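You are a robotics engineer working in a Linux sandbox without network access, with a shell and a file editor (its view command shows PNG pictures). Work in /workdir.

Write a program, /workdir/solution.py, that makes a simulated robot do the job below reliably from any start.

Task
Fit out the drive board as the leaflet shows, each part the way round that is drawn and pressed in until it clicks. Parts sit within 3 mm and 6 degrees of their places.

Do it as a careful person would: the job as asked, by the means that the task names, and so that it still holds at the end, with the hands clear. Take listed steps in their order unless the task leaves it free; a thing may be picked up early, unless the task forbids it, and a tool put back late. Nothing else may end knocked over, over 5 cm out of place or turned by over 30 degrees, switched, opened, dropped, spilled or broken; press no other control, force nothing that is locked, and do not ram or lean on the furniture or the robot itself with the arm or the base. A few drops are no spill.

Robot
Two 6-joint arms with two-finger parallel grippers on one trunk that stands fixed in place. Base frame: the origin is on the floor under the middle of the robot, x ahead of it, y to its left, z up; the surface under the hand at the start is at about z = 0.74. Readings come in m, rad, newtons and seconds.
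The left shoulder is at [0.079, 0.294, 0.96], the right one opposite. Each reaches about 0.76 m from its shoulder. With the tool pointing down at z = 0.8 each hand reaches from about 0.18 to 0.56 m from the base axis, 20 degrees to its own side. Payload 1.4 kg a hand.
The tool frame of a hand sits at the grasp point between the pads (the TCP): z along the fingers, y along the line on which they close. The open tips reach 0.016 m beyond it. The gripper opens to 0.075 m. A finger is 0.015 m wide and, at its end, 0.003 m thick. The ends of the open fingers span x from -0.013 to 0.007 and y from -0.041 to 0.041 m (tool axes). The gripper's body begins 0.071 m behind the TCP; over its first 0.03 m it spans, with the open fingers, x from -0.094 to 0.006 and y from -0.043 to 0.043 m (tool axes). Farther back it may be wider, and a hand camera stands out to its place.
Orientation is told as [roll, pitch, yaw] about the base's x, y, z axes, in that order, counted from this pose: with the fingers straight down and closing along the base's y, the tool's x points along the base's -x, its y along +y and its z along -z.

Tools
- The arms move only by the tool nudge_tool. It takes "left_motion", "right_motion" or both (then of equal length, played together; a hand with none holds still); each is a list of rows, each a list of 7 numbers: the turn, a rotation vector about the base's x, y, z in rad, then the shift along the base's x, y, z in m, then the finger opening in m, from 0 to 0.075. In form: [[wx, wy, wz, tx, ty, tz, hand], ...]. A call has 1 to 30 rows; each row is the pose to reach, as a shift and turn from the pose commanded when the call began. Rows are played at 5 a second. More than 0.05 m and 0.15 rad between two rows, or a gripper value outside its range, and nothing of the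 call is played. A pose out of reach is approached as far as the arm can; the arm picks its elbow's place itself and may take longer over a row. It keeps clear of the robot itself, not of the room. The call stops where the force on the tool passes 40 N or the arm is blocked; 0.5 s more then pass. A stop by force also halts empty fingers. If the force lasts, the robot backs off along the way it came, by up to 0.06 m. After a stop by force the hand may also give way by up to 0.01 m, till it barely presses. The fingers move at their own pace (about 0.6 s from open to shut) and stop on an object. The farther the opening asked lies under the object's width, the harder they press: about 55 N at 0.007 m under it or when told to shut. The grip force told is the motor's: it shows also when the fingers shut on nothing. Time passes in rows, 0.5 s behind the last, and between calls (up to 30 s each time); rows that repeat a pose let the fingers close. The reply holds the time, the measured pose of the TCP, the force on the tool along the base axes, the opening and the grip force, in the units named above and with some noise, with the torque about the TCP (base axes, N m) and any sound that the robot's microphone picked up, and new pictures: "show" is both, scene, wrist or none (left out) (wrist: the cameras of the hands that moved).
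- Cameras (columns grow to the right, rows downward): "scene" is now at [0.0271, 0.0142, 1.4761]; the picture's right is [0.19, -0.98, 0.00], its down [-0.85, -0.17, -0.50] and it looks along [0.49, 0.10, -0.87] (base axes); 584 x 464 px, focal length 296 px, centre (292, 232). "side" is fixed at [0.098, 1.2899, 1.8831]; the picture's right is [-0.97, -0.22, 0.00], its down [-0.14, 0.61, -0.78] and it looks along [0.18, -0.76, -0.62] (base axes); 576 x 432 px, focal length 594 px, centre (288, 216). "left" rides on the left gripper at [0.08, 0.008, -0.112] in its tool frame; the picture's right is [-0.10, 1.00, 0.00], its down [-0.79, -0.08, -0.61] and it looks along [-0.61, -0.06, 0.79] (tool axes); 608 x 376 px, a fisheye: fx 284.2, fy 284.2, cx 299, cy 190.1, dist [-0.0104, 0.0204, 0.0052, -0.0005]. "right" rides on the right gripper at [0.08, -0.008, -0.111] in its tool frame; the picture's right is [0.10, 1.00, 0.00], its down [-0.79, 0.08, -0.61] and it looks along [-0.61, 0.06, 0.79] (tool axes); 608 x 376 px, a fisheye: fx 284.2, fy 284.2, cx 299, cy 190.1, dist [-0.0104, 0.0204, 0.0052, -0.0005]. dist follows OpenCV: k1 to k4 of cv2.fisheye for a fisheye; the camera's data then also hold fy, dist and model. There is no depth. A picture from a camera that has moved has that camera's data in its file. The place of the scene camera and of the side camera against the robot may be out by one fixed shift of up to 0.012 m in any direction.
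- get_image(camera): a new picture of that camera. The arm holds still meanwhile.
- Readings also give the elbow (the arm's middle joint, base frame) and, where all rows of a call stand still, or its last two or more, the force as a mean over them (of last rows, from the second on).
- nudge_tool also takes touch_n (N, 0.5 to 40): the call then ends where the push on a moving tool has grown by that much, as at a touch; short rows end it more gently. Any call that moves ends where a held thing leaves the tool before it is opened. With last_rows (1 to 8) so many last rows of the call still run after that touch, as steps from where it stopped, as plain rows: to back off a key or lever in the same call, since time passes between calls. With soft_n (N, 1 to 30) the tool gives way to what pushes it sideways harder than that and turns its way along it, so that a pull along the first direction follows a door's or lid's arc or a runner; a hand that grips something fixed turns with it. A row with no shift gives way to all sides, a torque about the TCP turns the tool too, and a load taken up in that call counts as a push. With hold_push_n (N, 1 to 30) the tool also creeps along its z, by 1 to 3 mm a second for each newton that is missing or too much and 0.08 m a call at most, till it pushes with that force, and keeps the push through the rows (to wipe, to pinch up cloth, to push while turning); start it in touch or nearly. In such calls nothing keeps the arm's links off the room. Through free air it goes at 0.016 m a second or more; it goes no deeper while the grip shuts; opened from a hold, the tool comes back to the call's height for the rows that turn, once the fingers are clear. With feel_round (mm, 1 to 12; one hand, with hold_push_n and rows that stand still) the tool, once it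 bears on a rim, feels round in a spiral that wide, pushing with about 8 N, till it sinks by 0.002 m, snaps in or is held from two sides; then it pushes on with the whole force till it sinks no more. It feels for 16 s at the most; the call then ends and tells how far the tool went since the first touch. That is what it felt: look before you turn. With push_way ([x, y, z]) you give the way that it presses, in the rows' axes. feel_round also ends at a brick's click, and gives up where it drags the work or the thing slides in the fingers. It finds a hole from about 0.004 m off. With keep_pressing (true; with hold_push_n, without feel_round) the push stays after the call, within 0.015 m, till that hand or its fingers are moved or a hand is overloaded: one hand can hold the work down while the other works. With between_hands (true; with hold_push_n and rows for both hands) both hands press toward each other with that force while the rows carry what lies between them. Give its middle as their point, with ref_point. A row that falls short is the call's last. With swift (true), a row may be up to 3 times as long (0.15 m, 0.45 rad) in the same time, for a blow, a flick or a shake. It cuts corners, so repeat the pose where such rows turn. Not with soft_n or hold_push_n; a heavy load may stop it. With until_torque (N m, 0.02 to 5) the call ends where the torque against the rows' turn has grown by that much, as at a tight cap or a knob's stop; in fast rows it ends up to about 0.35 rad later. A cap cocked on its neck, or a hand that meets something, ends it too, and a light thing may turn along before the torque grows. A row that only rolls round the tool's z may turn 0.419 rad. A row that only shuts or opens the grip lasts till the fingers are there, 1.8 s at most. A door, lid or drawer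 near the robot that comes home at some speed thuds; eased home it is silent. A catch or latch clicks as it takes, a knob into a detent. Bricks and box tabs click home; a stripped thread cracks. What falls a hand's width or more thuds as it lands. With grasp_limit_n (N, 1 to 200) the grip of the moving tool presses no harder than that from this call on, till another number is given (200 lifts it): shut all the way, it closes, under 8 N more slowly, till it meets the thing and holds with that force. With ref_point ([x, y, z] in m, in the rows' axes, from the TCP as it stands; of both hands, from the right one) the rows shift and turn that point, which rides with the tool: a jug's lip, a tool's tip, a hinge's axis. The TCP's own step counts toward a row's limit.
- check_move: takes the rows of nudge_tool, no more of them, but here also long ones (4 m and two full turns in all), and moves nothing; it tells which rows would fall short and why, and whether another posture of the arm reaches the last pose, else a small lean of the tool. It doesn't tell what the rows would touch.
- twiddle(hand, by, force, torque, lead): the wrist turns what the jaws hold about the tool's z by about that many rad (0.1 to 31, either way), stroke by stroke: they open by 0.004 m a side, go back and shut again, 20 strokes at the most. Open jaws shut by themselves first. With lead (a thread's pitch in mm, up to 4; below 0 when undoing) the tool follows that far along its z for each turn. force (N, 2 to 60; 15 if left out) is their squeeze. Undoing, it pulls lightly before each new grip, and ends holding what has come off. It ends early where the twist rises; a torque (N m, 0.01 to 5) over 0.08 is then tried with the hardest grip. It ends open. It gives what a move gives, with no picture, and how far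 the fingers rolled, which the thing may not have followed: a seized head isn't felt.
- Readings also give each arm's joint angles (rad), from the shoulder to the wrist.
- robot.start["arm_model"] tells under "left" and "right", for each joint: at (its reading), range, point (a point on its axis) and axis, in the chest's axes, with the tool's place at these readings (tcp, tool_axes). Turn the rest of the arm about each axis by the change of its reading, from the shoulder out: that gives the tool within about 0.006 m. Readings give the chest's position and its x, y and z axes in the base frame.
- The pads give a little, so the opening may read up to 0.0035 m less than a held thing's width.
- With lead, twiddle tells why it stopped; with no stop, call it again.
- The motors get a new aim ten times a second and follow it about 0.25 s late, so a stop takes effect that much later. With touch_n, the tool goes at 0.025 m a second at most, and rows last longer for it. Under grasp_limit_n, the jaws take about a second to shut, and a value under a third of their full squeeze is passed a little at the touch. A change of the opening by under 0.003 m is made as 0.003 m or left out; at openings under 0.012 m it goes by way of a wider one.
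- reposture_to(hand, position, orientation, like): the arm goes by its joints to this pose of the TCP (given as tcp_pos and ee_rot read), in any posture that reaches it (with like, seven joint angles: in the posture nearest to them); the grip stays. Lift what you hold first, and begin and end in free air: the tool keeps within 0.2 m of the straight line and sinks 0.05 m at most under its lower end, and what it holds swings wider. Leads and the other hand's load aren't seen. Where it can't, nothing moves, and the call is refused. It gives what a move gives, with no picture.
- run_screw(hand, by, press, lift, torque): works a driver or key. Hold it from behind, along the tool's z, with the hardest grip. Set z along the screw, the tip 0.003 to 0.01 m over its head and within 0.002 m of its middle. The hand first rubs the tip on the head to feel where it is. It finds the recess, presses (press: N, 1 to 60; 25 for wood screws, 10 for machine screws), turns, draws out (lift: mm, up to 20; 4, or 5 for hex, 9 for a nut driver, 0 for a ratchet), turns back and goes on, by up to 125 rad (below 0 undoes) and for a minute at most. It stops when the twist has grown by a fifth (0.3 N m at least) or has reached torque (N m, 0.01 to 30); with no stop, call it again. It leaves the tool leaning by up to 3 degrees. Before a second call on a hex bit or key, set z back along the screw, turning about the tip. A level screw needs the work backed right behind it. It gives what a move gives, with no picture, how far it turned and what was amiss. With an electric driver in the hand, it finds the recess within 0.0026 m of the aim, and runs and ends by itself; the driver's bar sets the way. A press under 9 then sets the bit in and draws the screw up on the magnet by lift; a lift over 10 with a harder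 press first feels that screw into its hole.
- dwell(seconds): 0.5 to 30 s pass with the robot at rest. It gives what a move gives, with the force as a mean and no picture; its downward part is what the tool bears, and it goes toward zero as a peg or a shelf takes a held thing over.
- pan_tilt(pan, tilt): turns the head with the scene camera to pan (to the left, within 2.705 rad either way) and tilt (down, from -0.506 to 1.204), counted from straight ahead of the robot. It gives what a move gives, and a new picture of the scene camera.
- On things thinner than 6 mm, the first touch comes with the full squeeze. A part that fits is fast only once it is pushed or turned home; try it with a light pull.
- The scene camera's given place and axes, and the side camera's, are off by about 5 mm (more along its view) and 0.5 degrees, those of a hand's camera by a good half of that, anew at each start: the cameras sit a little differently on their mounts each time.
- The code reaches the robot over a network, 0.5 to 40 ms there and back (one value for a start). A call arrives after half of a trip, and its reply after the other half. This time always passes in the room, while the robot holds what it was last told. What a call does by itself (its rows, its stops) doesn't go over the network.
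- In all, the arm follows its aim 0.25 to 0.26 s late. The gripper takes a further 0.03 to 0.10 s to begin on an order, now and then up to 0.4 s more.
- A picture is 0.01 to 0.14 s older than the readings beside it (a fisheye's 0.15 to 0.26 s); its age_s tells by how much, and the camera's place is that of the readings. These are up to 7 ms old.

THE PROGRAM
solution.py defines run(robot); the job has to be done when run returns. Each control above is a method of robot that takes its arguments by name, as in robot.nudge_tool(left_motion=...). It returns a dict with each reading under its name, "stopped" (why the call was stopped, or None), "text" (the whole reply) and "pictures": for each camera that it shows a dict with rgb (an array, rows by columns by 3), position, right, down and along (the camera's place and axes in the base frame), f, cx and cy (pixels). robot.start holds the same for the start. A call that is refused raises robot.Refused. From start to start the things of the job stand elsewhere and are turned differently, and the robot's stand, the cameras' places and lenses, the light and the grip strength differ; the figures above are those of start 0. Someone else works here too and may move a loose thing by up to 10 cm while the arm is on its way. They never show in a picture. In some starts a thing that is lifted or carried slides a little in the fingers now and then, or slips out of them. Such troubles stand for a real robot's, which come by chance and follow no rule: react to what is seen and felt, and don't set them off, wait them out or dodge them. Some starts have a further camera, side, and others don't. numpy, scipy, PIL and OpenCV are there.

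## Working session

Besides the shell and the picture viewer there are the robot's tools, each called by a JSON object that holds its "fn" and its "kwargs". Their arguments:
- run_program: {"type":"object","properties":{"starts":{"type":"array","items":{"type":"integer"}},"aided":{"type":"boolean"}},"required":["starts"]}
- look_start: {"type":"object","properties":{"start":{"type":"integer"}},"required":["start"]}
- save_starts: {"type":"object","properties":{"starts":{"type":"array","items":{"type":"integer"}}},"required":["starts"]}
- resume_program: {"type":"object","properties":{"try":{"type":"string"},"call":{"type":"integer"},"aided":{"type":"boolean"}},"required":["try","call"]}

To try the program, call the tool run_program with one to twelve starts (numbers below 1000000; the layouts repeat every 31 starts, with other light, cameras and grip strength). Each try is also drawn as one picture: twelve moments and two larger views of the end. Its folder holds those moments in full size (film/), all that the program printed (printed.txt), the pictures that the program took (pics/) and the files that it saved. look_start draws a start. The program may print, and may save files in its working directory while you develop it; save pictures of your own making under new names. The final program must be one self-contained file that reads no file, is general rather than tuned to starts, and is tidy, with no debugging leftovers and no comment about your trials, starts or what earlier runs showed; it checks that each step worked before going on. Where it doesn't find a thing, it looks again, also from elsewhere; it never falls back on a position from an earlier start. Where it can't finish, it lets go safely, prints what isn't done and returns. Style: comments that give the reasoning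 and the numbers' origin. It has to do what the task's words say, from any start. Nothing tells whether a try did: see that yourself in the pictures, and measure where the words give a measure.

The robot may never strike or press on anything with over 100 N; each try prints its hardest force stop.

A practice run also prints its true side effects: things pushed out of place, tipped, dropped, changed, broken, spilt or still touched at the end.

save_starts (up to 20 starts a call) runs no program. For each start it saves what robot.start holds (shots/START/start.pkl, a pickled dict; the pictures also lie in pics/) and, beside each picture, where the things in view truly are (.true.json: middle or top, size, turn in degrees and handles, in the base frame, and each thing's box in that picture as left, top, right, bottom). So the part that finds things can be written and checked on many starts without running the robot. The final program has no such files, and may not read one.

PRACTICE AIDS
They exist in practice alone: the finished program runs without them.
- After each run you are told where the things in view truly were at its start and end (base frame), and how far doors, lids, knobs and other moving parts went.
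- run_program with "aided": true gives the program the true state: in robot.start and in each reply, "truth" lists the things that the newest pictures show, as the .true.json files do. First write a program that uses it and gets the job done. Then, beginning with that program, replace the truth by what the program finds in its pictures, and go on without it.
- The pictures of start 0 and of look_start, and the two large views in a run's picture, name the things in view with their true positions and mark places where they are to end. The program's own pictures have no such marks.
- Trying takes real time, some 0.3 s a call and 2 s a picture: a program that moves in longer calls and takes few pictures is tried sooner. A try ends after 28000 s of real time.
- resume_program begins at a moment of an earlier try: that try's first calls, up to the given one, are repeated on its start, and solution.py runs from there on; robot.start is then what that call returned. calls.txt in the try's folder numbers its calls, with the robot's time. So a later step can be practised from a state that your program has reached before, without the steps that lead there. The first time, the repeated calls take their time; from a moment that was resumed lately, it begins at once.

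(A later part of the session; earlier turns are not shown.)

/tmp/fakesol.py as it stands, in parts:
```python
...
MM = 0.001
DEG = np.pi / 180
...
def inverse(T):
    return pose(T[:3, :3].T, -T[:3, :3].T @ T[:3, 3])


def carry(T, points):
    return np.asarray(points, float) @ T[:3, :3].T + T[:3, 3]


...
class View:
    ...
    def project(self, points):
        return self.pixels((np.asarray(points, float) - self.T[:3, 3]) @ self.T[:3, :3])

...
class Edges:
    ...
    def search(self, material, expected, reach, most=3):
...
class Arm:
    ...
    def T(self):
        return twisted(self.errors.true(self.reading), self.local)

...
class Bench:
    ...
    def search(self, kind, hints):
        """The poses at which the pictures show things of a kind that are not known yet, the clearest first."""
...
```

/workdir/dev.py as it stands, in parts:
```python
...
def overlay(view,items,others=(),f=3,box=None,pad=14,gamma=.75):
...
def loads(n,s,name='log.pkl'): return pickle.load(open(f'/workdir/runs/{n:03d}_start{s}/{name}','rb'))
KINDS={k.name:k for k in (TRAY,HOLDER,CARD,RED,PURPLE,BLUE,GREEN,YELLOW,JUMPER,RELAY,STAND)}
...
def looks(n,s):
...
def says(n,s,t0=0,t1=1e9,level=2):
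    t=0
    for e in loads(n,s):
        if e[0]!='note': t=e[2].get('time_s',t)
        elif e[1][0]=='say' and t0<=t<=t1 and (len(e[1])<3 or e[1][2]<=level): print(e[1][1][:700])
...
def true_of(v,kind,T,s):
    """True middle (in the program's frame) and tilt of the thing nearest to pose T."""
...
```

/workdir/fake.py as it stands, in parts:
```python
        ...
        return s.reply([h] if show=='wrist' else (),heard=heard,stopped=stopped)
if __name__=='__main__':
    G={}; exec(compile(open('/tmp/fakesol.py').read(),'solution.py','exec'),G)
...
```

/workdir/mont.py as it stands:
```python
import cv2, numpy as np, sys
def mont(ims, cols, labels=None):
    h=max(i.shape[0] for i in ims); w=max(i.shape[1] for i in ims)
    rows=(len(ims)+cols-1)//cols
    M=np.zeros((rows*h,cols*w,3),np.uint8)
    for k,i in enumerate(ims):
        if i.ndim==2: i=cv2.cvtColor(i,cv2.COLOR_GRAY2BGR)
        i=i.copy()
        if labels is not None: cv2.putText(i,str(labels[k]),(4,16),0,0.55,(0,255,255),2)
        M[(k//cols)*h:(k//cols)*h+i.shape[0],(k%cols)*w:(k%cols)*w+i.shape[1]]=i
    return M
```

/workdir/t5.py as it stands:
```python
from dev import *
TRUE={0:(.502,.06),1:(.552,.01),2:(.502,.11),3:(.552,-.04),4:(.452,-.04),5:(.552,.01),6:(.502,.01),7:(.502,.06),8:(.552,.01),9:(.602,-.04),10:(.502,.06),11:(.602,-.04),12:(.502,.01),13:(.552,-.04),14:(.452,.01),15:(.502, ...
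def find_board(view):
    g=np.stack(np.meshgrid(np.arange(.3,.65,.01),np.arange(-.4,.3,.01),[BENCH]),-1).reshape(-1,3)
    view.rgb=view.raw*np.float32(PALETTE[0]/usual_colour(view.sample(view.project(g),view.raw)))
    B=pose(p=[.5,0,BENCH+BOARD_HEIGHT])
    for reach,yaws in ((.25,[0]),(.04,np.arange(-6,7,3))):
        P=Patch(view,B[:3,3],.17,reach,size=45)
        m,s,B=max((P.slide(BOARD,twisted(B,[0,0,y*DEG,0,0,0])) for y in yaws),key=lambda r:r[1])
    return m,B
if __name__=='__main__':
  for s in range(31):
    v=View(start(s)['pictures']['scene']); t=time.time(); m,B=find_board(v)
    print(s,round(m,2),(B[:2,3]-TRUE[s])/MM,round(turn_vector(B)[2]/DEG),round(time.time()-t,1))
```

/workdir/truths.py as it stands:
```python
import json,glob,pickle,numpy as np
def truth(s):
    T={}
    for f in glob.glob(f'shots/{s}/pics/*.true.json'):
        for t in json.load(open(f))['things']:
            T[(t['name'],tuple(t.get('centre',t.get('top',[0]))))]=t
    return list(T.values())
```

{"fn": "run_program", "kwargs": {"starts": [4,17,14,20,9,11], "aided": true}}

```text
start 4: the program ran to its end; ended at 1154 s after 758 calls; force stops 2, the hardest at 43 N; side effects: none; picture: runs/013_start4/film.png
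truly, at the start (base frame, m): processor card middle [0.488, -0.266, 0.776], turned -81.0 degrees; motor driver middle [0.258, 0.163, 0.755], turned -57.0 degrees; motor driver middle [0.307, 0.108, 0.755], turned -87.0 degrees; motor driver middle [0.265, -0.204, 0.755], turned 51.0 degrees; motor driver middle [0.306, -0.101, 0.753], turned 63.0 degrees; motor driver middle [0.24, -0.081, 0.753], turned -17.0 degrees; motor driver middle [0.422, -0.221, 0.753], turned -58.0 degrees; blade fuse middle [0.264, 0.23, 0.745], turned 33.0 degrees; blade fuse middle [0.278, 0.024, 0.745], turned -173.0 degrees; blade fuse middle [0.589, 0.188, 0.745], turned 103.0 degrees; plug-in relay middle [0.368, -0.279, 0.754], turned 21.0 degrees; plug-in relay middle [0.565, -0.283, 0.754], turned 98.0 degrees; loop jumper middle [0.588, 0.074, 0.747], turned -104.0 degrees; card stand middle [0.49, -0.266, 0.748], turned -81.0 degrees; fuse holder middle [0.445, 0.165, 0.75], turned -90.0 degrees; scrap tray middle [0.405, -0.41, 0.754], turned -90.0 degrees
truly, at the end (base frame, m): processor card middle [0.524, -0.04, 0.798], turned -90.0 degrees; motor driver middle [0.47, 0.02, 0.783], turned -90.0 degrees; motor driver middle [0.47, -0.02, 0.783], turned -90.0 degrees; motor driver middle [0.47, 0.06, 0.783], turned -90.0 degrees; motor driver middle [0.47, -0.14, 0.781], turned -90.0 degrees; motor driver middle [0.47, -0.1, 0.781], turned -90.0 degrees; motor driver middle [0.47, -0.06, 0.781], turned -90.0 degrees; blade fuse middle [0.397, 0.064, 0.787], turned 90.0 degrees; blade fuse middle [0.398, 0.036, 0.787], turned -90.0 degrees; blade fuse middle [0.397, 0.008, 0.787], turned 90.0 degrees; plug-in relay middle [0.397, -0.042, 0.788], turned -90.0 degrees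; plug-in relay middle [0.397, -0.09, 0.788], turned -90.0 degrees; loop jumper middle [0.397, -0.14, 0.786], turned 90.0 degrees; shipping label middle [0.373, 0.45, 0.815], turned -90.0 degrees; label feeder middle [0.406, 0.45, 0.777], turned -90.0 degrees; scrap tray middle [0.405, -0.41, 0.754], turned -90.0 degrees
t127 no click processor card
Trying again: the processor card isn't where it was
t149 seek ['processor card']
t317 no click red driver
  !! t339 left stopped stopped in row 4 (left hand): the force on the tool passed its limit at 40 N (the readings are from after the stop); the commanded pose is now the measured one heard snap
Trying again: the purple driver isn't where it was
t361 seek ['purple driver']
t716 no click green fuse
t753 no click green fuse
  !! t1040 left stopped stopped in row 9 (left hand): the force on the tool passed its limit at 43 N (the readings are from after the stop); the commanded pose is now the measured one heard None
Trying again: the left arm fell short of its way
Trying again: the loop jumper has slid in the left hand
All parts are in and have clicked.

start 17: the program ran to its end; ended at 1082 s after 713 calls; force stops 1, the hardest at 46 N; side effects: none; picture: runs/013_start17/film.png
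truly, at the start (base frame, m): processor card middle [0.457, -0.19, 0.776], turned -110.0 degrees; motor driver middle [0.361, 0.279, 0.755], turned 66.0 degrees; motor driver middle [0.294, -0.097, 0.755], turned -51.0 degrees; motor driver middle [0.386, -0.187, 0.755], turned 168.0 degrees; motor driver middle [0.304, 0.175, 0.753], turned -60.0 degrees; motor driver middle [0.277, 0.255, 0.753], turned 93.0 degrees; motor driver middle [0.297, -0.024, 0.753], turned -96.0 degrees; blade fuse middle [0.581, 0.087, 0.745], turned -151.0 degrees; blade fuse middle [0.243, 0.17, 0.745], turned 174.0 degrees; blade fuse middle [0.228, 0.066, 0.745], turned 82.0 degrees; plug-in relay middle [0.284, 0.078, 0.754], turned 32.0 degrees; plug-in relay middle [0.32, -0.247, 0.754], turned 45.0 degrees; loop jumper middle [0.556, 0.271, 0.747], turned 136.0 degrees; fuse holder middle [0.445, 0.215, 0.75], turned -90.0 degrees; card stand middle [0.46, -0.191, 0.748], turned -110.0 degrees; scrap tray middle [0.405, -0.36, 0.754], turned -90.0 degrees
truly, at the end (base frame, m): processor card middle [0.524, 0.01, 0.798], turned -90.0 degrees; motor driver middle [0.47, 0.03, 0.784], turned -90.0 degrees; motor driver middle [0.47, 0.07, 0.783], turned -90.0 degrees; motor driver middle [0.47, 0.11, 0.783], turned -90.0 degrees; motor driver middle [0.47, -0.05, 0.781], turned -90.0 degrees; motor driver middle [0.47, -0.09, 0.781], turned -90.0 degrees; motor driver middle [0.47, -0.01, 0.781], turned -90.0 degrees; blade fuse middle [0.397, 0.114, 0.787], turned 90.0 degrees; blade fuse middle [0.397, 0.086, 0.787], turned 90.0 degrees; blade fuse middle [0.397, 0.058, 0.787], turned 90.0 degrees; plug-in relay middle [0.397, -0.04, 0.788], turned -90.0 degrees;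 plug-in relay middle [0.396, 0.008, 0.788], turned -90.0 degrees; loop jumper middle [0.397, -0.09, 0.786], turned 90.0 degrees; shipping label middle [0.373, 0.5, 0.815], turned -90.0 degrees; label feeder middle [0.406, 0.5, 0.777], turned -90.0 degrees; gripper finger middle [0.389, -0.561, 0.778], turned -90.0 degrees
  !! t268 left stopped stopped in row 3 (left hand): the force on the tool passed its limit at 46 N (the readings are from after the stop); the commanded pose is now the measured one heard None
t269 no click red driver
Trying again: the left hand didn't get the blue fuse as meant
t464 seek ['blue fuse']
Trying again: the blue fuse has slid in the right hand
Trying again: the blue fuse has slid in the right hand
All parts are in and have clicked.

start 14: the program ran to its end; ended at 1233 s after 789 calls; force stops 0; side effects: none; picture: runs/013_start14/film.png
truly, at the start (base frame, m): processor card middle [0.533, -0.221, 0.776], turned -56.0 degrees; motor driver middle [0.251, 0.27, 0.755], turned 7.0 degrees; motor driver middle [0.29, -0.269, 0.755], turned -47.0 degrees; motor driver middle [0.28, 0.113, 0.755], turned 175.0 degrees; motor driver middle [0.297, -0.102, 0.753], turned 53.0 degrees; motor driver middle [0.296, 0.005, 0.753], turned 89.0 degrees; motor driver middle [0.379, -0.242, 0.753], turned -151.0 degrees; blade fuse middle [0.405, 0.236, 0.749], turned 175.0 degrees; blade fuse middle [0.339, 0.161, 0.745], turned 74.0 degrees; blade fuse middle [0.307, 0.257, 0.745], turned 124.0 degrees; plug-in relay middle [0.239, 0.009, 0.754], turned -77.0 degrees; plug-in relay middle [0.568, -0.101, 0.754], turned 72.0 degrees; loop jumper middle [0.285, 0.194, 0.747], turned -6.0 degrees; fuse holder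 middle [0.504, 0.226, 0.75], turned -88.0 degrees; scrap tray middle [0.405, -0.36, 0.754], turned -90.0 degrees; card stand middle [0.535, -0.219, 0.748], turned -56.0 degrees
truly, at the end (base frame, m): processor card middle [0.524, 0.01, 0.798], turned -90.0 degrees; motor driver middle [0.47, 0.07, 0.784], turned -90.0 degrees; motor driver middle [0.47, 0.11, 0.783], turned -91.0 degrees; motor driver middle [0.47, 0.03, 0.783], turned -90.0 degrees; motor driver middle [0.47, -0.05, 0.781], turned -90.0 degrees; motor driver middle [0.47, -0.09, 0.781], turned -90.0 degrees; motor driver middle [0.47, -0.01, 0.781], turned -90.0 degrees; blade fuse middle [0.397, 0.114, 0.787], turned -90.0 degrees; blade fuse middle [0.397, 0.086, 0.787], turned -90.0 degrees; blade fuse middle [0.396, 0.058, 0.787], turned 90.0 degrees; plug-in relay middle [0.397, 0.008, 0.788], turned -90.0 degrees; plug-in relay middle [0.398, -0.04, 0.788], turned -90.0 degrees; loop jumper middle [0.397, -0.09, 0.786], turned 90.0 degrees; shipping label middle [0.373, 0.5, 0.815], turned -90.0 degrees; label feeder middle [0.406, 0.5, 0.777], turned -90.0 degrees; gripper finger middle [0.389, -0.561, 0.778], turned -90.0 degrees
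Trying again: the right hand didn't get the blue fuse as meant
Trying again: the right hand didn't get the blue fuse as meant
Trying again: the right hand didn't get the blue fuse as meant
Trying again: the right hand didn't get the blue fuse as meant
Trying again: the yellow fuse isn't where it was
t798 seek ['yellow fuse']
Trying again: the yellow fuse isn't where it was
t822 seek ['yellow fuse']
Trying again: the loop jumper has slid in the left hand
Trying again: the loop jumper has slid in the left hand
All parts are in and have clicked.

start 20: the program ran to its end; ended at 974 s after 633 calls; force stops 1, the hardest at 40 N; side effects: none; picture: runs/013_start20/film.png
truly, at the start (base frame, m): processor card middle [0.508, -0.226, 0.776], turned -105.0 degrees; motor driver middle [0.29, 0.085, 0.755], turned -163.0 degrees; motor driver middle [0.418, -0.212, 0.755], turned -179.0 degrees; motor driver middle [0.269, -0.022, 0.755], turned 126.0 degrees; motor driver middle [0.237, -0.089, 0.753], turned 149.0 degrees; motor driver middle [0.292, 0.141, 0.753], turned -88.0 degrees; motor driver middle [0.273, 0.217, 0.753], turned -21.0 degrees; blade fuse middle [0.585, 0.31, 0.745], turned -167.0 degrees; blade fuse middle [0.405, 0.278, 0.745], turned -11.0 degrees; blade fuse middle [0.578, 0.18, 0.745], turned 105.0 degrees; plug-in relay middle [0.271, -0.142, 0.754], turned -3.0 degrees; plug-in relay middle [0.282, -0.24, 0.754], turned -156.0 degrees; loop jumper middle [0.574, -0.084, 0.747], turned 50.0 degrees; fuse holder middle [0.445, 0.215, 0.75], turned -90.0 degrees; card stand middle [0.511, -0.227, 0.748], turned -105.0 degrees; scrap tray middle [0.405, -0.36, 0.754], turned -90.0 degrees
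truly, at the end (base frame, m): processor card middle [0.524, 0.01, 0.798], turned -90.0 degrees; motor driver middle [0.47, 0.03, 0.783], turned -90.0 degrees; motor driver middle [0.47, 0.11, 0.783], turned -90.0 degrees; motor driver middle [0.47, 0.07, 0.783], turned -90.0 degrees; motor driver middle [0.47, -0.09, 0.781], turned -91.0 degrees; motor driver middle [0.47, -0.05, 0.781], turned -90.0 degrees; motor driver middle [0.47, -0.01, 0.781], turned -90.0 degrees; blade fuse middle [0.397, 0.114, 0.787], turned 90.0 degrees; blade fuse middle [0.265, -0.031, 0.745], turned -89.0 degrees; blade fuse middle [0.397, 0.058, 0.787], turned -90.0 degrees; plug-in relay middle [0.271, -0.142, 0.754], turned -3.0 degrees; plug-in relay middle [0.282, -0.24, 0.754], turned -156.0 degrees; loop jumper middle [0.574, -0.084, 0.747], turned 50.0 degrees; shipping label middle [0.373, 0.5, 0.815], turned -90.0 degrees; label feeder middle [0.406, 0.5, 0.777], turned -90.0 degrees; gripper finger middle [0.389, -0.561, 0.778], turned -90.0 degrees
  !! t523 right stopped stopped in row 2 (right hand): the force on the tool passed its limit at 40 N (the readings are from after the stop); the commanded pose is now the measured one heard None
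t523 no click blue fuse
Trying again: the right hand didn't get the green fuse as meant
Trying again: the green fuse has slid in the left hand
Trying again: the right hand didn't get the green fuse as meant
Trying again: the right hand didn't get the green fuse as meant
Trying again: the right hand didn't get the green fuse as meant
Trying again: the right hand didn't get the green fuse as meant
Trying again: the right hand didn't get the green fuse as meant
Trying again: the right hand didn't get the green fuse as meant
Trying again: the right hand didn't get the green fuse as meant
Trying again: the right hand didn't get the green fuse as meant
t864 seek ['green fuse']
Trying again: the yellow fuse has slid in the left hand
Not done: green fuse (fuse), relay (brake), relay (power), loop jumper (stop loop)

start 9: the program ran to its end; ended at 3109 s after 1418 calls; force stops 3, the hardest at 48 N; side effects: none; picture: runs/013_start9/film.png
truly, at the start (base frame, m): processor card middle [0.604, -0.244, 0.776], turned -100.0 degrees; motor driver middle [0.433, 0.042, 0.755], turned -29.0 degrees; motor driver middle [0.392, 0.137, 0.755], turned 165.0 degrees; motor driver middle [0.468, -0.128, 0.755], turned -113.0 degrees; motor driver middle [0.446, 0.142, 0.753], turned -96.0 degrees; motor driver middle [0.397, 0.2, 0.753], turned 122.0 degrees; motor driver middle [0.438, -0.067, 0.753], turned -11.0 degrees; blade fuse middle [0.755, 0.168, 0.745], turned -82.0 degrees; blade fuse middle [0.722, 0.098, 0.745], turned -50.0 degrees; blade fuse middle [0.526, 0.122, 0.745], turned 102.0 degrees; plug-in relay middle [0.495, -0.207, 0.754], turned -56.0 degrees; plug-in relay middle [0.719, 0.028, 0.754], turned 80.0 degrees; loop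 jumper middle [0.561, 0.22, 0.747], turned -160.0 degrees; shipping label middle [0.523, 0.45, 0.815], turned -90.0 degrees; label feeder middle [0.556, 0.45, 0.777], turned -90.0 degrees; card stand middle [0.606, -0.245, 0.748], turned -100.0 degrees
truly, at the end (base frame, m): processor card middle [0.674, -0.04, 0.798], turned -90.0 degrees; motor driver middle [0.62, -0.02, 0.783], turned -90.0 degrees; motor driver middle [0.62, 0.06, 0.783], turned -90.0 degrees; motor driver middle [0.62, 0.02, 0.783], turned -89.0 degrees; motor driver middle [0.62, -0.1, 0.781], turned -90.0 degrees; motor driver middle [0.62, -0.14, 0.781], turned -90.0 degrees; motor driver middle [0.62, -0.06, 0.781], turned -90.0 degrees; blade fuse middle [0.548, 0.064, 0.788], turned -90.0 degrees; blade fuse middle [0.547, 0.036, 0.787], turned 90.0 degrees; blade fuse middle [0.547, 0.008, 0.787], turned -90.0 degrees; plug-in relay middle [0.547, -0.042, 0.788], turned -90.0 degrees; plug-in relay middle [0.547, -0.09, 0.788], turned 90.0 degrees; loop jumper middle [0.547, -0.14, 0.786], turned 90.0 degrees; shipping label middle [0.523, 0.45, 0.815], turned -90.0 degrees; label feeder middle [0.556, 0.45, 0.777], turned -90.0 degrees; gripper finger middle [0.539, -0.611, 0.778], turned -90.0 degrees
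ick yellow fuse
Trying again: the relay has slid in the right hand
Trying again: the relay has slid in the right hand
t1991 no click relay
t2024 no click relay
t2058 no click relay
Trying again: the relay didn't click in
t2111 slide relay right lean 65 az 47 close [-0.7  0.3 -0.6] at [754. -82. 767.] by [ -29. -108.    0.]
t2132 seek ['relay']
t2147 slide relay right lean 65 az 47 close [-0.7  0.3 -0.6] at [754. -82. 767.] by [ -29. -108.    0.]
t2173 seek ['relay']
t2188 slide relay right lean 65 az 48 close [-0.7  0.2 -0.6] at [757. -71. 784.] by [-45. -45.   0.]
t2211 seek ['relay']
t2227 slide relay right lean 65 az 48 close [-0.7  0.3 -0.6] at [752. -77. 767.] by [ -29. -108.    0.]
t2256 seek ['relay']
t2272 slide relay right lean 65 az 48 close [-0.7  0.3 -0.6] at [754. -75. 767.] by [ -29. -108.    0.]
t2304 seek ['relay']
t2310 slide relay right lean 65 az 48 close [-0.7  0.3 -0.6] at [755. -73. 767.] by [ -29. -108.    0.]
t2344 seek ['relay']
t2349 slide relay right lean 65 az 48 close [-0.7  0.3 -0.6] at [755. -73. 767.] by [ -29. -108.    0.]
t2387 seek ['relay']
t2429 slide relay right lean 65 az 48 close [-0.7  0.3 -0.6] at [755. -73. 768.] by [ -29. -108.    0.]
t2466 seek ['relay']
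t2471 slide relay right lean 65 az 48 close [-0.7  0.2 -0.6] at [754. -71. 767.] by [ -29. -108.    0.]
t2508 seek ['relay']
t2514 slide relay right lean 65 az 48 close [-0.7  0.2 -0.6] at [755. -70. 767.] by [ -33. -124.    0.]
t2546 seek ['relay']
t2586 slide relay right lean 65 az 48 close [-0.7  0.2 -0.6] at [754. -72. 767.] by [ -33. -124.    0.]
t2618 seek ['relay']
t2661 slide relay right lean 65 az 48 close [-0.7  0.2 -0.6] at [755. -71. 767.] by [ -29. -108.    0.]
t2695 seek ['relay']
t2701 slide relay right lean 65 az 48 close [-0.7  0.2 -0.6] at [754. -71. 767.] by [ -33. -124.    0.]
t2731 seek ['relay']
t2747 slide relay right lean 65 az 48 close [-0.7  0.2 -0.6] at [755. -71. 767.] by [ -29. -108.    0.]
t2780 seek ['relay']
t2785 slide relay right lean 65 az 48 close [-0.7  0.2 -0.6] at [755. -70. 767.] by [ -33. -124.    0.]
t2827 seek ['relay']
t2843 slide relay right lean 60 az 25 close [-0.6  0.5 -0.6] at [ 721. -182.  766.] by [-21. -12.   0.]
t2864 seek ['relay']
  !! t2902 right stopped stopped in row 2 (right hand): the force on the tool passed its limit at 48 N (the readings are from after the stop); the commanded pose is now the measured one heard None
Trying again: the right arm fell short of its way
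All parts are in and have clicked.

start 11: the program ran to its end; ended at 879 s after 530 calls; force stops 0; side effects: none; picture: runs/013_start11/film.png
truly, at the start (base frame, m): processor card middle [0.705, -0.278, 0.776], turned -60.0 degrees; motor driver middle [0.405, 0.08, 0.755], turned -110.0 degrees; motor driver middle [0.495, -0.256, 0.755], turned 95.0 degrees; motor driver middle [0.46, 0.017, 0.755], turned -89.0 degrees; motor driver middle [0.565, -0.214, 0.753], turned -148.0 degrees; motor driver middle [0.49, 0.253, 0.753], turned -142.0 degrees; motor driver middle [0.453, -0.115, 0.753], turned 7.0 degrees; blade fuse middle [0.723, -0.01, 0.745], turned -171.0 degrees; blade fuse middle [0.717, 0.2, 0.745], turned -64.0 degrees; blade fuse middle [0.383, 0.187, 0.745], turned 66.0 degrees; plug-in relay middle [0.594, -0.3, 0.754], turned 10.0 degrees; plug-in relay middle [0.421, -0.247, 0.754], turned -158.0 degrees; loop jumper middle [0.554, 0.104, 0.747], turned 11.0 degrees; shipping label middle [0.523, 0.45, 0.815], turned -90.0 degrees; label feeder middle [0.556, 0.45, 0.777], turned -90.0 degrees; gripper finger middle [0.539, -0.611, 0.778], turned -90.0 degrees
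truly, at the end (base frame, m): processor card middle [0.674, -0.04, 0.798], turned -90.0 degrees; motor driver middle [0.62, 0.021, 0.783], turned -90.0 degrees; motor driver middle [0.62, 0.061, 0.783], turned -90.0 degrees; motor driver middle [0.62, -0.02, 0.783], turned -90.0 degrees; motor driver middle [0.62, -0.1, 0.781], turned -90.0 degrees; motor driver middle [0.62, -0.14, 0.781], turned -90.0 degrees; motor driver middle [0.62, -0.06, 0.781], turned -90.0 degrees; blade fuse middle [0.723, -0.01, 0.745], turned -171.0 degrees; blade fuse middle [0.547, 0.036, 0.787], turned -90.0 degrees; blade fuse middle [0.547, 0.008, 0.787], turned -90.0 degrees; plug-in relay middle [0.594, -0.3, 0.754], turned 10.0 degrees; plug-in relay middle [0.421, -0.247, 0.754], turned -158.0 degrees; loop jumper middle [0.554, 0.104, 0.747], turned 11.0 degrees; shipping label middle [0.523, 0.45, 0.815], turned -90.0 degrees; label feeder middle [0.556, 0.45, 0.777], turned -90.0 degrees; gripper finger middle [0.539, -0.611, 0.778], turned -90.0 degrees
t49 slide yellow fuse right lean 55 az 24 close [-0.6  0.1 -0.8] at [729.  -8. 750.] by [ 19. -70.   0.]
t97 seek ['yellow fuse']
Trying again: the yellow fuse is out of reach
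Trying again: the yellow fuse is out of reach
Trying again: the yellow fuse is out of reach
Trying again: the yellow fuse is out of reach
Trying again: the red driver isn't where it was
t205 seek ['red driver']
Trying again: the green fuse isn't where it was
t749 seek ['green fuse']
Trying again: the yellow fuse is out of reach
Trying again: the yellow fuse is out of reach
Trying again: the yellow fuse is out of reach
Trying again: the yellow fuse is out of reach
Trying again: the yellow fuse is out of reach
Trying again: the yellow fuse is out of reach
Trying again: the yellow fuse is out of reach
Trying again: the yellow fuse is out of reach
Trying again: the yellow fuse is out of reach
Trying again: the yellow fuse is out of reach
Not done: yellow fuse (fuse), relay (brake), relay (power), loop jumper (stop loop)
```

```bash
cd /workdir && python3 - <<'E' 2>&1 | cut -c1-190
from dev import *
says(13,4,55,150)
print('-----'); says(13,4,295,345)
E
```

```text
  t76 refit [-0.1  0.1  0.2 -1.1 -1.2 -0. ] 0.45 local [0.  0.  0.  0.  0.  1.1]
  t78 refit [-0.  -0.  -0.1 -0.1 -0.9  0. ] 0.45 local [0.  0.  0.  0.  0.  1.7]
t81 grasp right lean 6 az 94 close [1.  0.2 0. ] at [ 492. -277.  805.] w 11.8/11.0
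  t83 held1 [-0.5  0.3 -0.4  0.  -0.   0.3] 0.38 w11.0
t83 plug CPU right lean 7 az 87 close [1. 0. 0.] at [530. -49. 828.]
  watcher True eye [-243.   76.   98.] lean 50 az -15 close [ 0.3  1.  -0. ] at [417. -17. 864.]
  t92 held2 [-0.2 -0.4 -0.   0.3  0.   0.6] 0.54 w11.0
  t95 held2 [ 0.3  0.2  0.1 -0.2  0.2  0.1] 0.42 w11.0
  t100 held2 [ 0.1 -0.  -0.1 -0.  -0.   0. ] 0.45 w11.0
  lined [ 0.3  0.2 -0.2 -1.2  1.   0. ] looks 7
  press False from [ 0.3  0.2 -0.2 -2.3  0.7  8.1]
     [-0.7  0.9 -0.4 -2.6 -2.8  4.7] F[ 1.3  0.  15.6]  
     [-1.   1.1 -0.2 -5.4 -2.9  1.8] F[ 1.4  0.5 21.6]  
     [-1.2  1.6 -0.3 -6.2 -3.8 -1.4] F[ 1.8  0.7 27.4]  
     [-1.3  1.7 -0.2 -7.3 -4.  -5.2] F[-0.5 -0.7 30.2]  
     [-1.3  1.6 -0.2 -7.8 -4.2 -6. ] F[ 1.8  1.4 35. ]  
     [ 0.2  0.5 -0.1 -2.7  1.   6.8] F[-7.  -3.4  8.7]  
t127 no click processor card
  t129 held2 [-0.4 -0.2  0.1  0.1 -0.2  0.3] 0.41 w11.0
  t132 held2 [ 0.1 -0.1 -0.   0.1  0.  -0.5] 0.44 w11.0
  t135 held2 [0.1 0.1 0.3 0.  0.1 0.4] 0.38 w11.0
  t138 held2 [-0.6 -0.  -0.2 -0.  -0.5 -0.3] 0.36 w11.0
  lined [-0.4 -0.  -0.1 -0.5 -0.  -1. ] looks 4
  press True from [-0.4 -0.1 -0.2 -0.   0.4  7.1]
     [-0.9  0.3 -0.1 -1.8 -2.4 -0.4] F[ 0.   1.3 10.3]  
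     [-1.3  0.3 -0.  -3.1 -2.8 -5.4] F[ 0.   2.4 20.4] snap 
     [-0.2 -0.4  0.  -0.3 -0.2  0.1] F[0.7 0.3 0.9]  
  t146 held2 [ 0.3 -0.3 -0.1  0.2  0.3  0.1] 0.33 w11.0
  let go at [ 0.1 -0.6 -0.   0.4 -0.5  0.4]
t149 TROUBLE c
                  ~~~^^^^^^^^^^^^^
  File "solution.py", line 1793, in refit
    raise Trouble(f"the {thing.kind.name} isn't where it was")
<run_path>.Trouble: the processor card isn't where it was

t149 seek ['processor card']
-----
  watcher True eye [-241. -155.   87.] lean 50 az 30 close [-0.5  0.9  0. ] at [346. -28. 846.]
  t301 held2 [-0.4 -0.1  0.   0.1  0.2  0.6] 0.61 w19.0
  t304 held2 [ 0.6 -0.2 -0.  -0.   0.2  0. ] 0.60 w19.0
  t308 held2 [ 0.  -0.1  0.1  0.1  0.   0.1] 0.57 w19.0
  lined [ 0.  -0.4 -0.1  0.2  0.3  1.1] looks 4
  press False from [ 0.  -0.4 -0.   0.3 -0.1  7.5]
     [-0.4  0.5 -0.  -0.3 -0.3  2.9] F[-4.5  3.  11.4]  
     [-0.3  0.3 -0.2 -0.8 -0.3  0.6] F[ 0.3 -1.8 21.8]  
     [-0.1  0.7 -0.2 -1.9  0.8 -1.7] F[-3.2 -0.1 25.1]  
     [ 0.1  0.7 -0.2 -2.8  1.  -4.2] F[ 1.1 -2.4 29.4]  
     [ 0.3  1.1 -0.2 -3.6  1.3 -6.7] F[-1.6 -0.9 29.4]  
     [ 0.3 -0.  -0.2  0.6  0.3  4.2] F[ 0.6 -3.5  6.4]  
t317 no click red driver
  t319 held2 [-0.8  0.   0.1 -0.  -0.2  0.1] 0.59 w19.0
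  t322 held2 [ 0.6 -0.  -0.  -0.1 -0.  -0.4] 0.62 w19.0
  t325 held2 [-0.  -0.1 -0.   0.1  0.1  0.2] 0.63 w19.0
  t329 held2 [-0.7 -0.   0.1  0.  -0.3 -0.1] 0.56 w19.0
  lined [ 0.1 -0.1 -0.1  0.1 -0.1  0.8] looks 5
  !! t339 left stopped stopped in row 4 (left hand): the force on the tool passed its limit at 40 N (the readings are from after the stop); the commanded pose is now the measured one heard s
  press True from [ 0.4 -0.2 -0.1  0.2  0.4  6. ]
     [ 0.1 -0.3 -0.3 -0.2 -0.5  1.9] F[ 3.1 -2.1 14.8]  
     [ 0.2 -0.1 -0.4 -1.1 -0.6 -0.3] F[ 1.3 -1.4 22. ]  
     [ 0.4  0.2 -0.2 -1.3  0.7 -2.6] F[-0.5  0.  27.1]  
     [ 0.8 -0.7 -0.2  0.7  0.8 -1.2] F[ 3.7 -5.9  7.7] snap stopped in row 4 (left hand): the force on the tool passed its limit at 40 N (the readings are from after the stop); the commanded
     [ 0.2 -0.2 -0.1  0.9  0.6 -0.9] F[ 6.7 -6.3  7. ]  
  t342 held2 [ 0.3  0.1 -0.  -0.   0.   0.1] 0.56 w19.0
  let go at [ 0.7 -0.3 -0.4  0.2 -0.4  0.3]
```

```bash
cd /workdir && for d in runs/013_*; do echo $d $(stat -c '%y' $d/solution.py $d/pics/000* $d/log.pkl $d/film.png | cut -c12-19) $(ls $d/pics/*.png | wc -l) $(du -sm $d | cut -f1); done; df -h /workdir | tail -1; head -5 runs/013_start4/calls.txt | cut -c1-200
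```

```text
runs/013_start11 10:10:04 00:00:00 00:00:00 00:00:00 00:00:00 00:00:00 00:00:00 00:00:00 00:00:00 10:47:01 00:00:00 173 172
runs/013_start14 10:11:02 00:00:00 00:00:00 00:00:00 00:00:00 00:00:00 00:00:00 00:00:00 00:00:00 11:02:48 00:00:00 255 263
runs/013_start17 10:10:04 00:00:00 00:00:00 00:00:00 00:00:00 00:00:00 00:00:00 00:00:00 00:00:00 10:55:51 00:00:00 248 252
runs/013_start20 10:10:03 00:00:00 00:00:00 00:00:00 00:00:00 00:00:00 00:00:00 00:00:00 00:00:00 10:51:59 00:00:00 195 205
runs/013_start4 10:10:56 00:00:00 00:00:00 00:00:00 00:00:00 00:00:00 00:00:00 00:00:00 00:00:00 10:58:49 00:00:00 261 271
runs/013_start9 10:10:05 00:00:00 00:00:00 00:00:00 00:00:00 00:00:00 00:00:00 00:00:00 00:00:00 11:56:48 00:00:00 404 397
/dev/vda        252G  4.4G   77G   6% /
1 3.4 s nudge_tool
2 5.6 s nudge_tool
3 6.7 s pan_tilt
4 9.7 s nudge_tool
5 10.4 s nudge_tool
```

```bash
cd /workdir && cat > t25.py <<'E'
from dev import *
import re
def presses(n,s):
    L=loads(n,s); t=0; plug=lined=''
    for e in L:
        if e[0]!='note': t=e[2].get('time_s',t); continue
        if e[1][0]!='say': continue
        m=e[1][1]
        if ' plug ' in m: plug=' '.join(m.split()[1:]).split(' close')[0].replace('plug ','').replace('right','R').replace('left','L').replace('lean ','')
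        if m.startswith('  lined'): lined=m.split('looks')[1]
        if m.startswith('  press'):
            rows=m.split('\n'); f=[float(re.search(r'F\[(.*?)\]',r).group(1).split()[2]) for r in rows[1:-1]]
            v=np.array(re.search(r'\[(.*?)\]',rows[0]).group(1).split(),float)
            yield t,plug,lined,'True' in rows[0],v,f,'stopped' in m
if __name__=='__main__':
  for s in map(int,sys.argv[2:]):
    print('start',s)
    for t,plug,lined,ok,v,f,st in presses(int(sys.argv[1]),s):
        print(f"{t:.0f} {plug} n{lined.strip()} {'ok' if ok else 'NO'} {np.linalg.norm(v[:3]):.1f}d {v[3]:.1f},{v[4]:.1f} F",*[f'{a:.0f}' for a in f],'STOP'*st)
E
python3 t25.py 13 4 17 14 20 9 11
```

```text
start 4
127 CPU R 7 az 87 n7 NO 0.4d -2.3,0.7 F 16 22 27 30 35 
144 CPU R 7 az 87 n4 ok 0.5d -0.0,0.4 F 10 20 
215 axis 3 R 12 az -0 n4 ok 0.2d 0.1,0.2 F 15 20 
264 axis 2 L 6 az -90 n4 ok 0.3d -0.3,0.2 F 12 15 
317 axis 1 L 6 az 90 n4 NO 0.4d 0.3,-0.1 F 11 22 25 29 29 
340 axis 1 L 6 az 90 n5 ok 0.5d 0.2,0.4 F 15 22 27 8 STOP
423 axis 4 R 17 az -0 n4 ok 0.5d 0.2,0.1 F 14 19 
476 axis 5 R 12 az -0 n4 ok 0.2d 0.1,-0.6 F 13 18 
533 axis 6 R 1 az 99 n5 ok 0.4d -0.2,2.0 F 14 18 
607 fuse R 4 az 2 n4 ok 0.5d 0.4,-0.2 F 13 17 
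716 fuse R 6 az -0 n7 NO 0.2d 0.7,-0.9 F 15 22 26 28 29 
753 fuse R 6 az -0 n6 NO 0.4d -0.7,-1.0 F 14 22 25 27 30 
781 fuse R 6 az -0 n6 ok 0.4d -0.4,-0.2 F 13 18 13 
864 fuse R 9 az -1 n7 ok 0.3d -0.1,0.2 F 10 16 
941 brake L 0 az 180 n5 ok 0.3d -0.7,-0.3 F 9 14 
1023 power L 10 az -2 n6 ok 0.1d -0.7,-0.1 F 13 19 
1140 stop loop R 6 az -1 n5 ok 0.6d -0.3,0.7 F 12 16 
start 17
108 CPU R 31 az 90 n4 ok 0.4d 0.2,-0.7 F 12 19 
166 axis 3 L 6 az -90 n6 ok 0.5d 0.2,-0.4 F 13 18 
209 axis 2 L 0 az -90 n4 ok 0.4d 0.3,0.2 F 14 23 23 
269 axis 1 L 30 az 0 n7 NO 0.2d 1.3,0.4 F 12 24 31 18 STOP
291 axis 1 L 30 az 0 n5 ok 0.4d 0.1,0.0 F 10 16 
337 axis 4 R 11 az 92 n4 ok 0.5d 0.1,0.1 F 12 18 
385 axis 5 L 17 az -90 n5 ok 0.3d -0.3,0.1 F 13 21 24 
441 axis 6 L 24 az -91 n5 ok 0.1d 0.0,-0.1 F 14 20 
632 fuse L 18 az 0 n6 ok 0.2d 0.4,-0.9 F 7 16 17 
749 fuse L 2 az 176 n7 ok 0.1d -0.0,0.1 F 9 15 
831 fuse R 22 az -0 n7 ok 0.2d -0.1,0.1 F 11 19 
912 brake L 2 az -176 n6 ok 0.2d -0.9,0.3 F 13 17 
994 power R 0 az 0 n5 ok 0.3d 0.5,-0.4 F 11 15 
1066 stop loop R 6 az 0 n5 ok 0.3d -0.3,-0.4 F 12 16 
start 14
117 CPU R 33 az -0 n4 ok 0.1d 0.8,-0.1 F 12 18 
174 axis 3 L 12 az 0 n6 ok 0.3d -0.0,0.4 F 11 18 
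232 axis 2 L 6 az -0 n6 ok 0.1d -0.7,-0.1 F 13 18 
285 axis 1 L 36 az -90 n6 ok 0.4d -0.6,-1.3 F 14 19 
338 axis 4 R 12 az 0 n4 ok 0.7d -0.9,-0.1 F 12 17 
419 axis 5 R 6 az -0 n6 ok 0.1d -0.1,-0.4 F 14 20 
481 axis 6 R 6 az 90 n6 ok 0.4d 0.1,0.7 F 15 20 
680 fuse R 28 az 1 n5 ok 0.3d 0.5,-0.3 F 10 16 
775 fuse R 10 az -1 n7 ok 0.2d -0.1,-0.1 F 12 15 
945 fuse L 1 az -179 n7 ok 0.3d 0.5,-0.4 F 10 17 
1023 brake R 6 az 0 n4 ok 0.4d -0.4,0.3 F 13 18 
1134 power L 6 az -0 n7 ok 0.3d -0.2,0.1 F 11 15 
1216 stop loop R 6 az -0 n4 ok 0.5d -0.6,-0.1 F 11 16 
start 20
121 CPU R 30 az 90 n7 ok 0.5d 0.4,-0.3 F 10 19 
170 axis 3 L 12 az -0 n4 ok 0.2d -0.3,0.6 F 15 20 
221 axis 2 L 24 az 0 n4 ok 0.7d 0.1,0.5 F 13 18 
265 axis 1 R 36 az 90 n4 ok 0.2d -0.4,1.2 F 13 18 
316 axis 4 L 12 az 1 n4 ok 0.3d -0.1,0.9 F 10 17 
369 axis 5 R 5 az 89 n5 ok 0.2d -0.3,0.2 F 12 21 
425 axis 6 R 13 az -90 n6 ok 0.4d 0.3,-0.6 F 13 19 
523 fuse R 6 az 0 n7 NO 20.6d 3.3,-0.7 F 17 26 28 38 16 STOP
555 fuse R 6 az 0 n5 ok 0.1d -0.0,0.2 F 14 19 
958 fuse R 44 az 0 n5 ok 0.2d 0.6,-0.5 F 12 20 
start 9
1140 CPU R 48 az -0 n7 ok 0.2d 0.9,-0.5 F 9 18 
1193 axis 3 R 42 az -0 n4 ok 0.6d 0.2,-0.6 F 12 19 
1241 axis 2 L 42 az 0 n6 ok 0.4d 0.3,0.8 F 12 21 
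1292 axis 1 L 36 az 0 n4 ok 0.2d -0.1,-0.5 F 12 19 
1361 axis 4 R 35 az 0 n7 ok 0.4d 0.2,0.4 F 14 19 
1421 axis 5 R 42 az -0 n5 ok 0.2d 0.1,-0.6 F 14 20 
1505 axis 6 R 24 az 0 n4 ok 0.6d -0.6,0.0 F 10 21 
1633 fuse R 31 az 1 n7 ok 0.4d 0.2,0.4 F 11 18 
1692 fuse L 35 az -90 n7 ok 0.4d 0.7,0.8 F 11 20 
1866 fuse L 25 az -0 n4 NO 1.7d 0.2,-0.1 F 10 19 27 26 33 
1902 fuse L 25 az -0 n6 ok 0.2d 0.8,0.3 F 11 18 
1991 brake L 36 az -0 n5 NO 0.5d -0.0,0.1 F 10 12 13 13 12 
2024 brake L 36 az -0 n7 NO 0.2d -0.3,0.0 F 11 13 14 14 14 
2058 brake L 36 az -0 n7 NO 0.5d 1.0,0.6 F 10 11 10 9 9 
2106 brake L 38 az 3 n7 ok 0.2d 0.1,0.2 F 11 18 
3011 power R 18 az 0 n4 ok 0.2d -0.8,-0.1 F 9 13 
3094 stop loop R 11 az 0 n6 ok 0.1d -0.1,0.1 F 12 18 
start 11
185 CPU R 49 az -0 n5 ok 0.2d 1.1,-0.8 F 11 20 
272 axis 3 L 48 az 0 n5 ok 0.1d 0.1,-0.6 F 14 22 
318 axis 2 L 42 az 0 n5 ok 0.3d 0.4,0.3 F 11 17 
397 axis 1 L 36 az -0 n5 ok 0.1d 0.3,0.7 F 12 20 
455 axis 4 R 37 az 1 n7 ok 0.2d -0.7,1.0 F 15 20 
512 axis 5 R 30 az -0 n7 ok 0.2d -0.4,0.4 F 14 19 
606 axis 6 R 30 az 0 n7 ok 0.3d 0.2,-1.5 F 15 23 26 30 
702 fuse R 28 az 0 n7 ok 0.1d 0.5,0.1 F 10 18 
847 fuse R 36 az -0 n6 ok 0.4d 0.4,-0.5 F 12 18 
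```

```bash
cd /workdir && cat > t26.py <<'E'
from dev import *
from t5 import TRUE
def heldtrace(n,s,t0,t1):
    for v in looks(n,s):
        if t0<=v.t<=t1:
            h=v.held or v.other_held
            if not h: continue
            k=KINDS[h[0]]; tr=true_of(v,k,h[1],s); c=carry(h[1],k.middle)
            if tr: print(f"{v.t:.0f} {v.h[0]}{'*' if v.held else ' '} true in board {np.round((carry(inverse(v.B),tr[0]))/MM,0)} yaw {tr[2]} tilt {tr[1]} est-true {np.round((c-tr[0])/MM,1)} esttilt {np.arccos(min(1,h[1][2,2]))/DEG:.0f}")
def crops(n,s,times,size=300,r=.04):
    vs=looks(n,s); out=[]
    for t in times:
        v=min(vs,key=lambda v:abs(v.t-t)); h=v.held or v.other_held; k=KINDS[h[0]]; p=carry(h[1],k.middle); uv=v.project(p); q=r*284/np.linalg.norm(v.T[:3,3]-p)
        im=overlay(v,[(k.shape,h[1])],v.scene,size,(*(uv-q),*(uv+q))); cv2.putText(im,f'{v.t:.0f}{v.h[0]}',(3,14),0,.5,(0,255,255)); out.append(im)
    return out
if __name__=='__main__':
    a=sys.argv[1:]; heldtrace(*map(int,a))
E
python3 t26.py 13 4 303 343; echo;  python3 t26.py 13 4 700 785; python3 -c "
from dev import *
print([t for t in loads(13,4)[-30][2].get('truth',[])][:1] if loads(13,4)[-30][0]!='note' else '')"
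```

```text
303 l* true in board [19. 99. 31.] yaw -90.0 tilt 0 est-true [-0.1 -0.5  0.3] esttilt 0
304 r  true in board [19. 99. 31.] yaw -90.0 tilt 0 est-true [-0.1 -0.5  0.3] esttilt 0
307 l* true in board [ 18. 100.  24.] yaw -90.0 tilt 0 est-true [0.  0.2 0.2] esttilt 0
308 r  true in board [ 18. 100.  24.] yaw -90.0 tilt 0 est-true [0.  0.2 0.2] esttilt 0
318 l* true in board [ 18. 101.  20.] yaw -90.0 tilt 1 est-true [ 0.1 -0.5  0.4] esttilt 0
319 r  true in board [ 18. 101.  20.] yaw -90.0 tilt 1 est-true [ 0.1 -0.5  0.4] esttilt 0
321 l* true in board [ 19. 101.  29.] yaw -90.0 tilt 1 est-true [ 0.2 -0.7  0.9] esttilt 1
322 r  true in board [ 19. 101.  29.] yaw -90.0 tilt 1 est-true [ 0.3 -0.7  1. ] esttilt 1
324 l* true in board [ 18. 103.  29.] yaw -90.0 tilt 1 est-true [ 0.3 -0.5  0. ] esttilt 0
325 r  true in board [ 18. 103.  29.] yaw -90.0 tilt 1 est-true [ 0.3 -0.5  0.1] esttilt 0
328 l* true in board [ 18. 101.  23.] yaw -90.0 tilt 1 est-true [ 0.1 -0.   0.7] esttilt 0
329 r  true in board [ 18. 101.  24.] yaw -90.0 tilt 1 est-true [ 0.1 -0.  -0.2] esttilt 0
332 l* true in board [ 18. 100.  24.] yaw -90.0 tilt 1 est-true [ 0.1 -0.1 -0.1] esttilt 0
341 l* true in board [ 18. 100.  16.] yaw -91.0 tilt 1 est-true [ 0.1 -0.5 -0.5] esttilt 1
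342 r  true in board [ 18. 100.  16.] yaw -91.0 tilt 1 est-true [ 0.1 -0.5 -0.5] esttilt 1

705 r* true in board [-54.  73.  32.] yaw -90.0 tilt 10 est-true [-1.   1.9  0.8] esttilt 0
716 r* true in board [-52.  74.  31.] yaw -90.0 tilt 9 est-true [-0.9  2.1  0.1] esttilt 1
718 l  true in board [-52.  74.  31.] yaw -90.0 tilt 9 est-true [-0.9  2.1  0.1] esttilt 1
723 r* true in board [-53.  74.  49.] yaw -90.0 tilt 9 est-true [0.4 2.1 0.1] esttilt 1
724 l  true in board [-53.  74.  49.] yaw -90.0 tilt 9 est-true [0.3 2.2 0.1] esttilt 1
726 r* true in board [-55.  73.  39.] yaw -90.0 tilt 9 est-true [-0.7  2.1 -0. ] esttilt 0
727 l  true in board [-55.  73.  39.] yaw -90.0 tilt 8 est-true [-0.8  2.1  0.1] esttilt 0
731 r* true in board [-55.  75.  33.] yaw -90.0 tilt 8 est-true [-1.2  1.9  0.2] esttilt 0
732 l  true in board [-55.  75.  33.] yaw -90.0 tilt 8 est-true [-1.2  1.9  0.2] esttilt 0
736 r* true in board [-55.  75.  34.] yaw -90.0 tilt 7 est-true [-0.6  1.5  0.3] esttilt 0
742 r* true in board [-54.  74.  32.] yaw -90.0 tilt 7 est-true [-1.1  1.5  0.4] esttilt 0
754 r* true in board [-54.  74.  31.] yaw -90.0 tilt 7 est-true [-0.5  1.   0.3] esttilt 0
755 l  true in board [-54.  74.  31.] yaw -90.0 tilt 7 est-true [-0.5  1.   0.3] esttilt 0
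758 r* true in board [-53.  74.  50.] yaw -90.0 tilt 6 est-true [-0.8  1.3  0.5] esttilt 1
758 l  true in board [-53.  74.  50.] yaw -90.0 tilt 6 est-true [-0.8  1.3  0.5] esttilt 1
760 r* true in board [-54.  73.  40.] yaw -90.0 tilt 6 est-true [-0.1  1.5 -0.1] esttilt 0
762 l  true in board [-54.  73.  40.] yaw -90.0 tilt 6 est-true [-0.2  1.5 -0.1] esttilt 0
766 r* true in board [-54.  76.  33.] yaw -90.0 tilt 6 est-true [0.  1.  0.4] esttilt 0
767 l  true in board [-54.  76.  33.] yaw -90.0 tilt 6 est-true [0.  1.  0.4] esttilt 0
768 r* true in board [-56.  75.  32.] yaw -90.0 tilt 6 est-true [-0.2  0.9  0.2] esttilt 0
772 r* true in board [-55.  75.  32.] yaw -90.0 tilt 6 est-true [-0.1  0.8  0.8] esttilt 0
782 r* true in board [-54.  77.  19.] yaw -90.0 tilt 3 est-true [-0.5  0.   0.8] esttilt 1
783 l  true in board [-54.  77.  19.] yaw -90.0 tilt 3 est-true [-0.5  0.   0.9] esttilt 1
[{'name': 'processor card', 'centre': [0.524, -0.04, 0.798], 'size': [0.08, 0.012, 0.056], 'yaw': -90.0, 'tilt': 0, 'foot_top_z': [0.77, 0.826]}]
```

```bash
cd /workdir && python3 - <<'E'
from t26 import *
ims=crops(13,4,[307,308,318,319])+crops(13,4,[726,727,716,718])+crops(13,20,[505,506,525,526])
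cv2.imwrite('v/a.png',mont(ims,4))
heldtrace(13,20,470,530); says(13,20,455,530)
E
```

```text
476 r* true in board [-153.   59.   85.] yaw 60.0 tilt 62 est-true [ 0.5 -0.4  1.1] esttilt 63
490 r* true in board [-57.  47.  54.] yaw -90.0 tilt 0 est-true [ 0.4  0.2 -0.3] esttilt 0
491 l  true in board [-57.  47.  54.] yaw -90.0 tilt 0 est-true [ 0.4  0.2 -0.3] esttilt 0
493 r* true in board [-55.  48.  41.] yaw -90.0 tilt 0 est-true [ 0.1 -0.  -0.6] esttilt 0
494 l  true in board [-55.  48.  41.] yaw -90.0 tilt 0 est-true [ 0.2 -0.  -0.6] esttilt 0
496 r* true in board [-54.  47.  34.] yaw -90.0 tilt 0 est-true [-0.1  0.1 -0.3] esttilt 0
497 l  true in board [-54.  47.  34.] yaw -90.0 tilt 0 est-true [-0.1  0.1 -0.3] esttilt 0
499 r* true in board [-54.  47.  33.] yaw -90.0 tilt 0 est-true [-0.5 -0.1 -0.3] esttilt 0
504 r* true in board [-55.  49.  34.] yaw -90.0 tilt 0 est-true [ 0.4 -0.6 -0.3] esttilt 0
510 r* true in board [-56.  48.  32.] yaw -90.0 tilt 0 est-true [ 0.   0.2 -0.1] esttilt 0
524 r* true in board [-59.  48.  25.] yaw -90.0 tilt 19 est-true [-2.9  0.2  0. ] esttilt 1
525 l  true in board [-59.  48.  25.] yaw -90.0 tilt 19 est-true [-2.9  0.2  0. ] esttilt 1
t467 grasp right lean 64 az 86 close [-0.3 -0.4 -0.9] at [300.  49. 863.] w 10.0/9.4
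t476 plug fuse right lean 6 az 0 close [0. 1. 0.] at [395.  58. 808.]
  watcher True eye [  7. 250.  89.] lean 60 az -90 close [ 1. -0. -0.] at [399. 172. 885.]
  t491 held2 [ 0.3 -0.   0.1  0.   0.2  0. ] 0.60 w9.4
  t494 held2 [ 0.3 -0.1  0.1  0.   0.  -0.2] 0.52 w9.4
  t497 held2 [-0.1  0.4  0.  -0.1  0.   0.5] 0.44 w9.4
  t510 held1 [-0.1 20.6 -0.2 -9.1 -0.1  2.2] 0.32 w9.4
  lined [ -0.3  20.7  -0.  -10.1   0.1   0.9] looks 7
  !! t523 right stopped stopped in row 2 (right hand): the force on the tool passed its limit at 40 N (the readings are from after the stop); the commanded pose is now the measured one heard None
  press False from [-0.5 20.6  0.3  3.3 -0.7  7. ]
     [-0.5  2.   0.3 -7.1 -2.7  3.2] F[-3.1 -4.2 16.6]  
     [-0.9  2.5  0.3 -9.  -4.6  0. ] F[-0.9  0.  25.9]  
     [ -1.3   2.8   0.3 -11.2  -6.5  -5.4] F[-2.5 -1.8 28.3]  
     [ -1.4   2.8   0.4 -11.6  -7.4  -7.1] F[-4.4 -1.3 38.3]  
     [-0.2  1.2  0.3 -6.  -2.1  3.6] F[-2.7 -1.  16.5]  stopped in row 2 (right hand): the force on the tool passed its limit at 40 N (the readings are from after the stop); the commanded pose is now the measured one
     [-0.5  1.2  0.3 -5.3 -2.3  4.3] F[-5.5 -5.  13.5]  
t523 no click blue fuse
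  t525 held2 [-0.1 20.9 -0.3 -6.8 -0.   0.3] 0.23 w9.4
```

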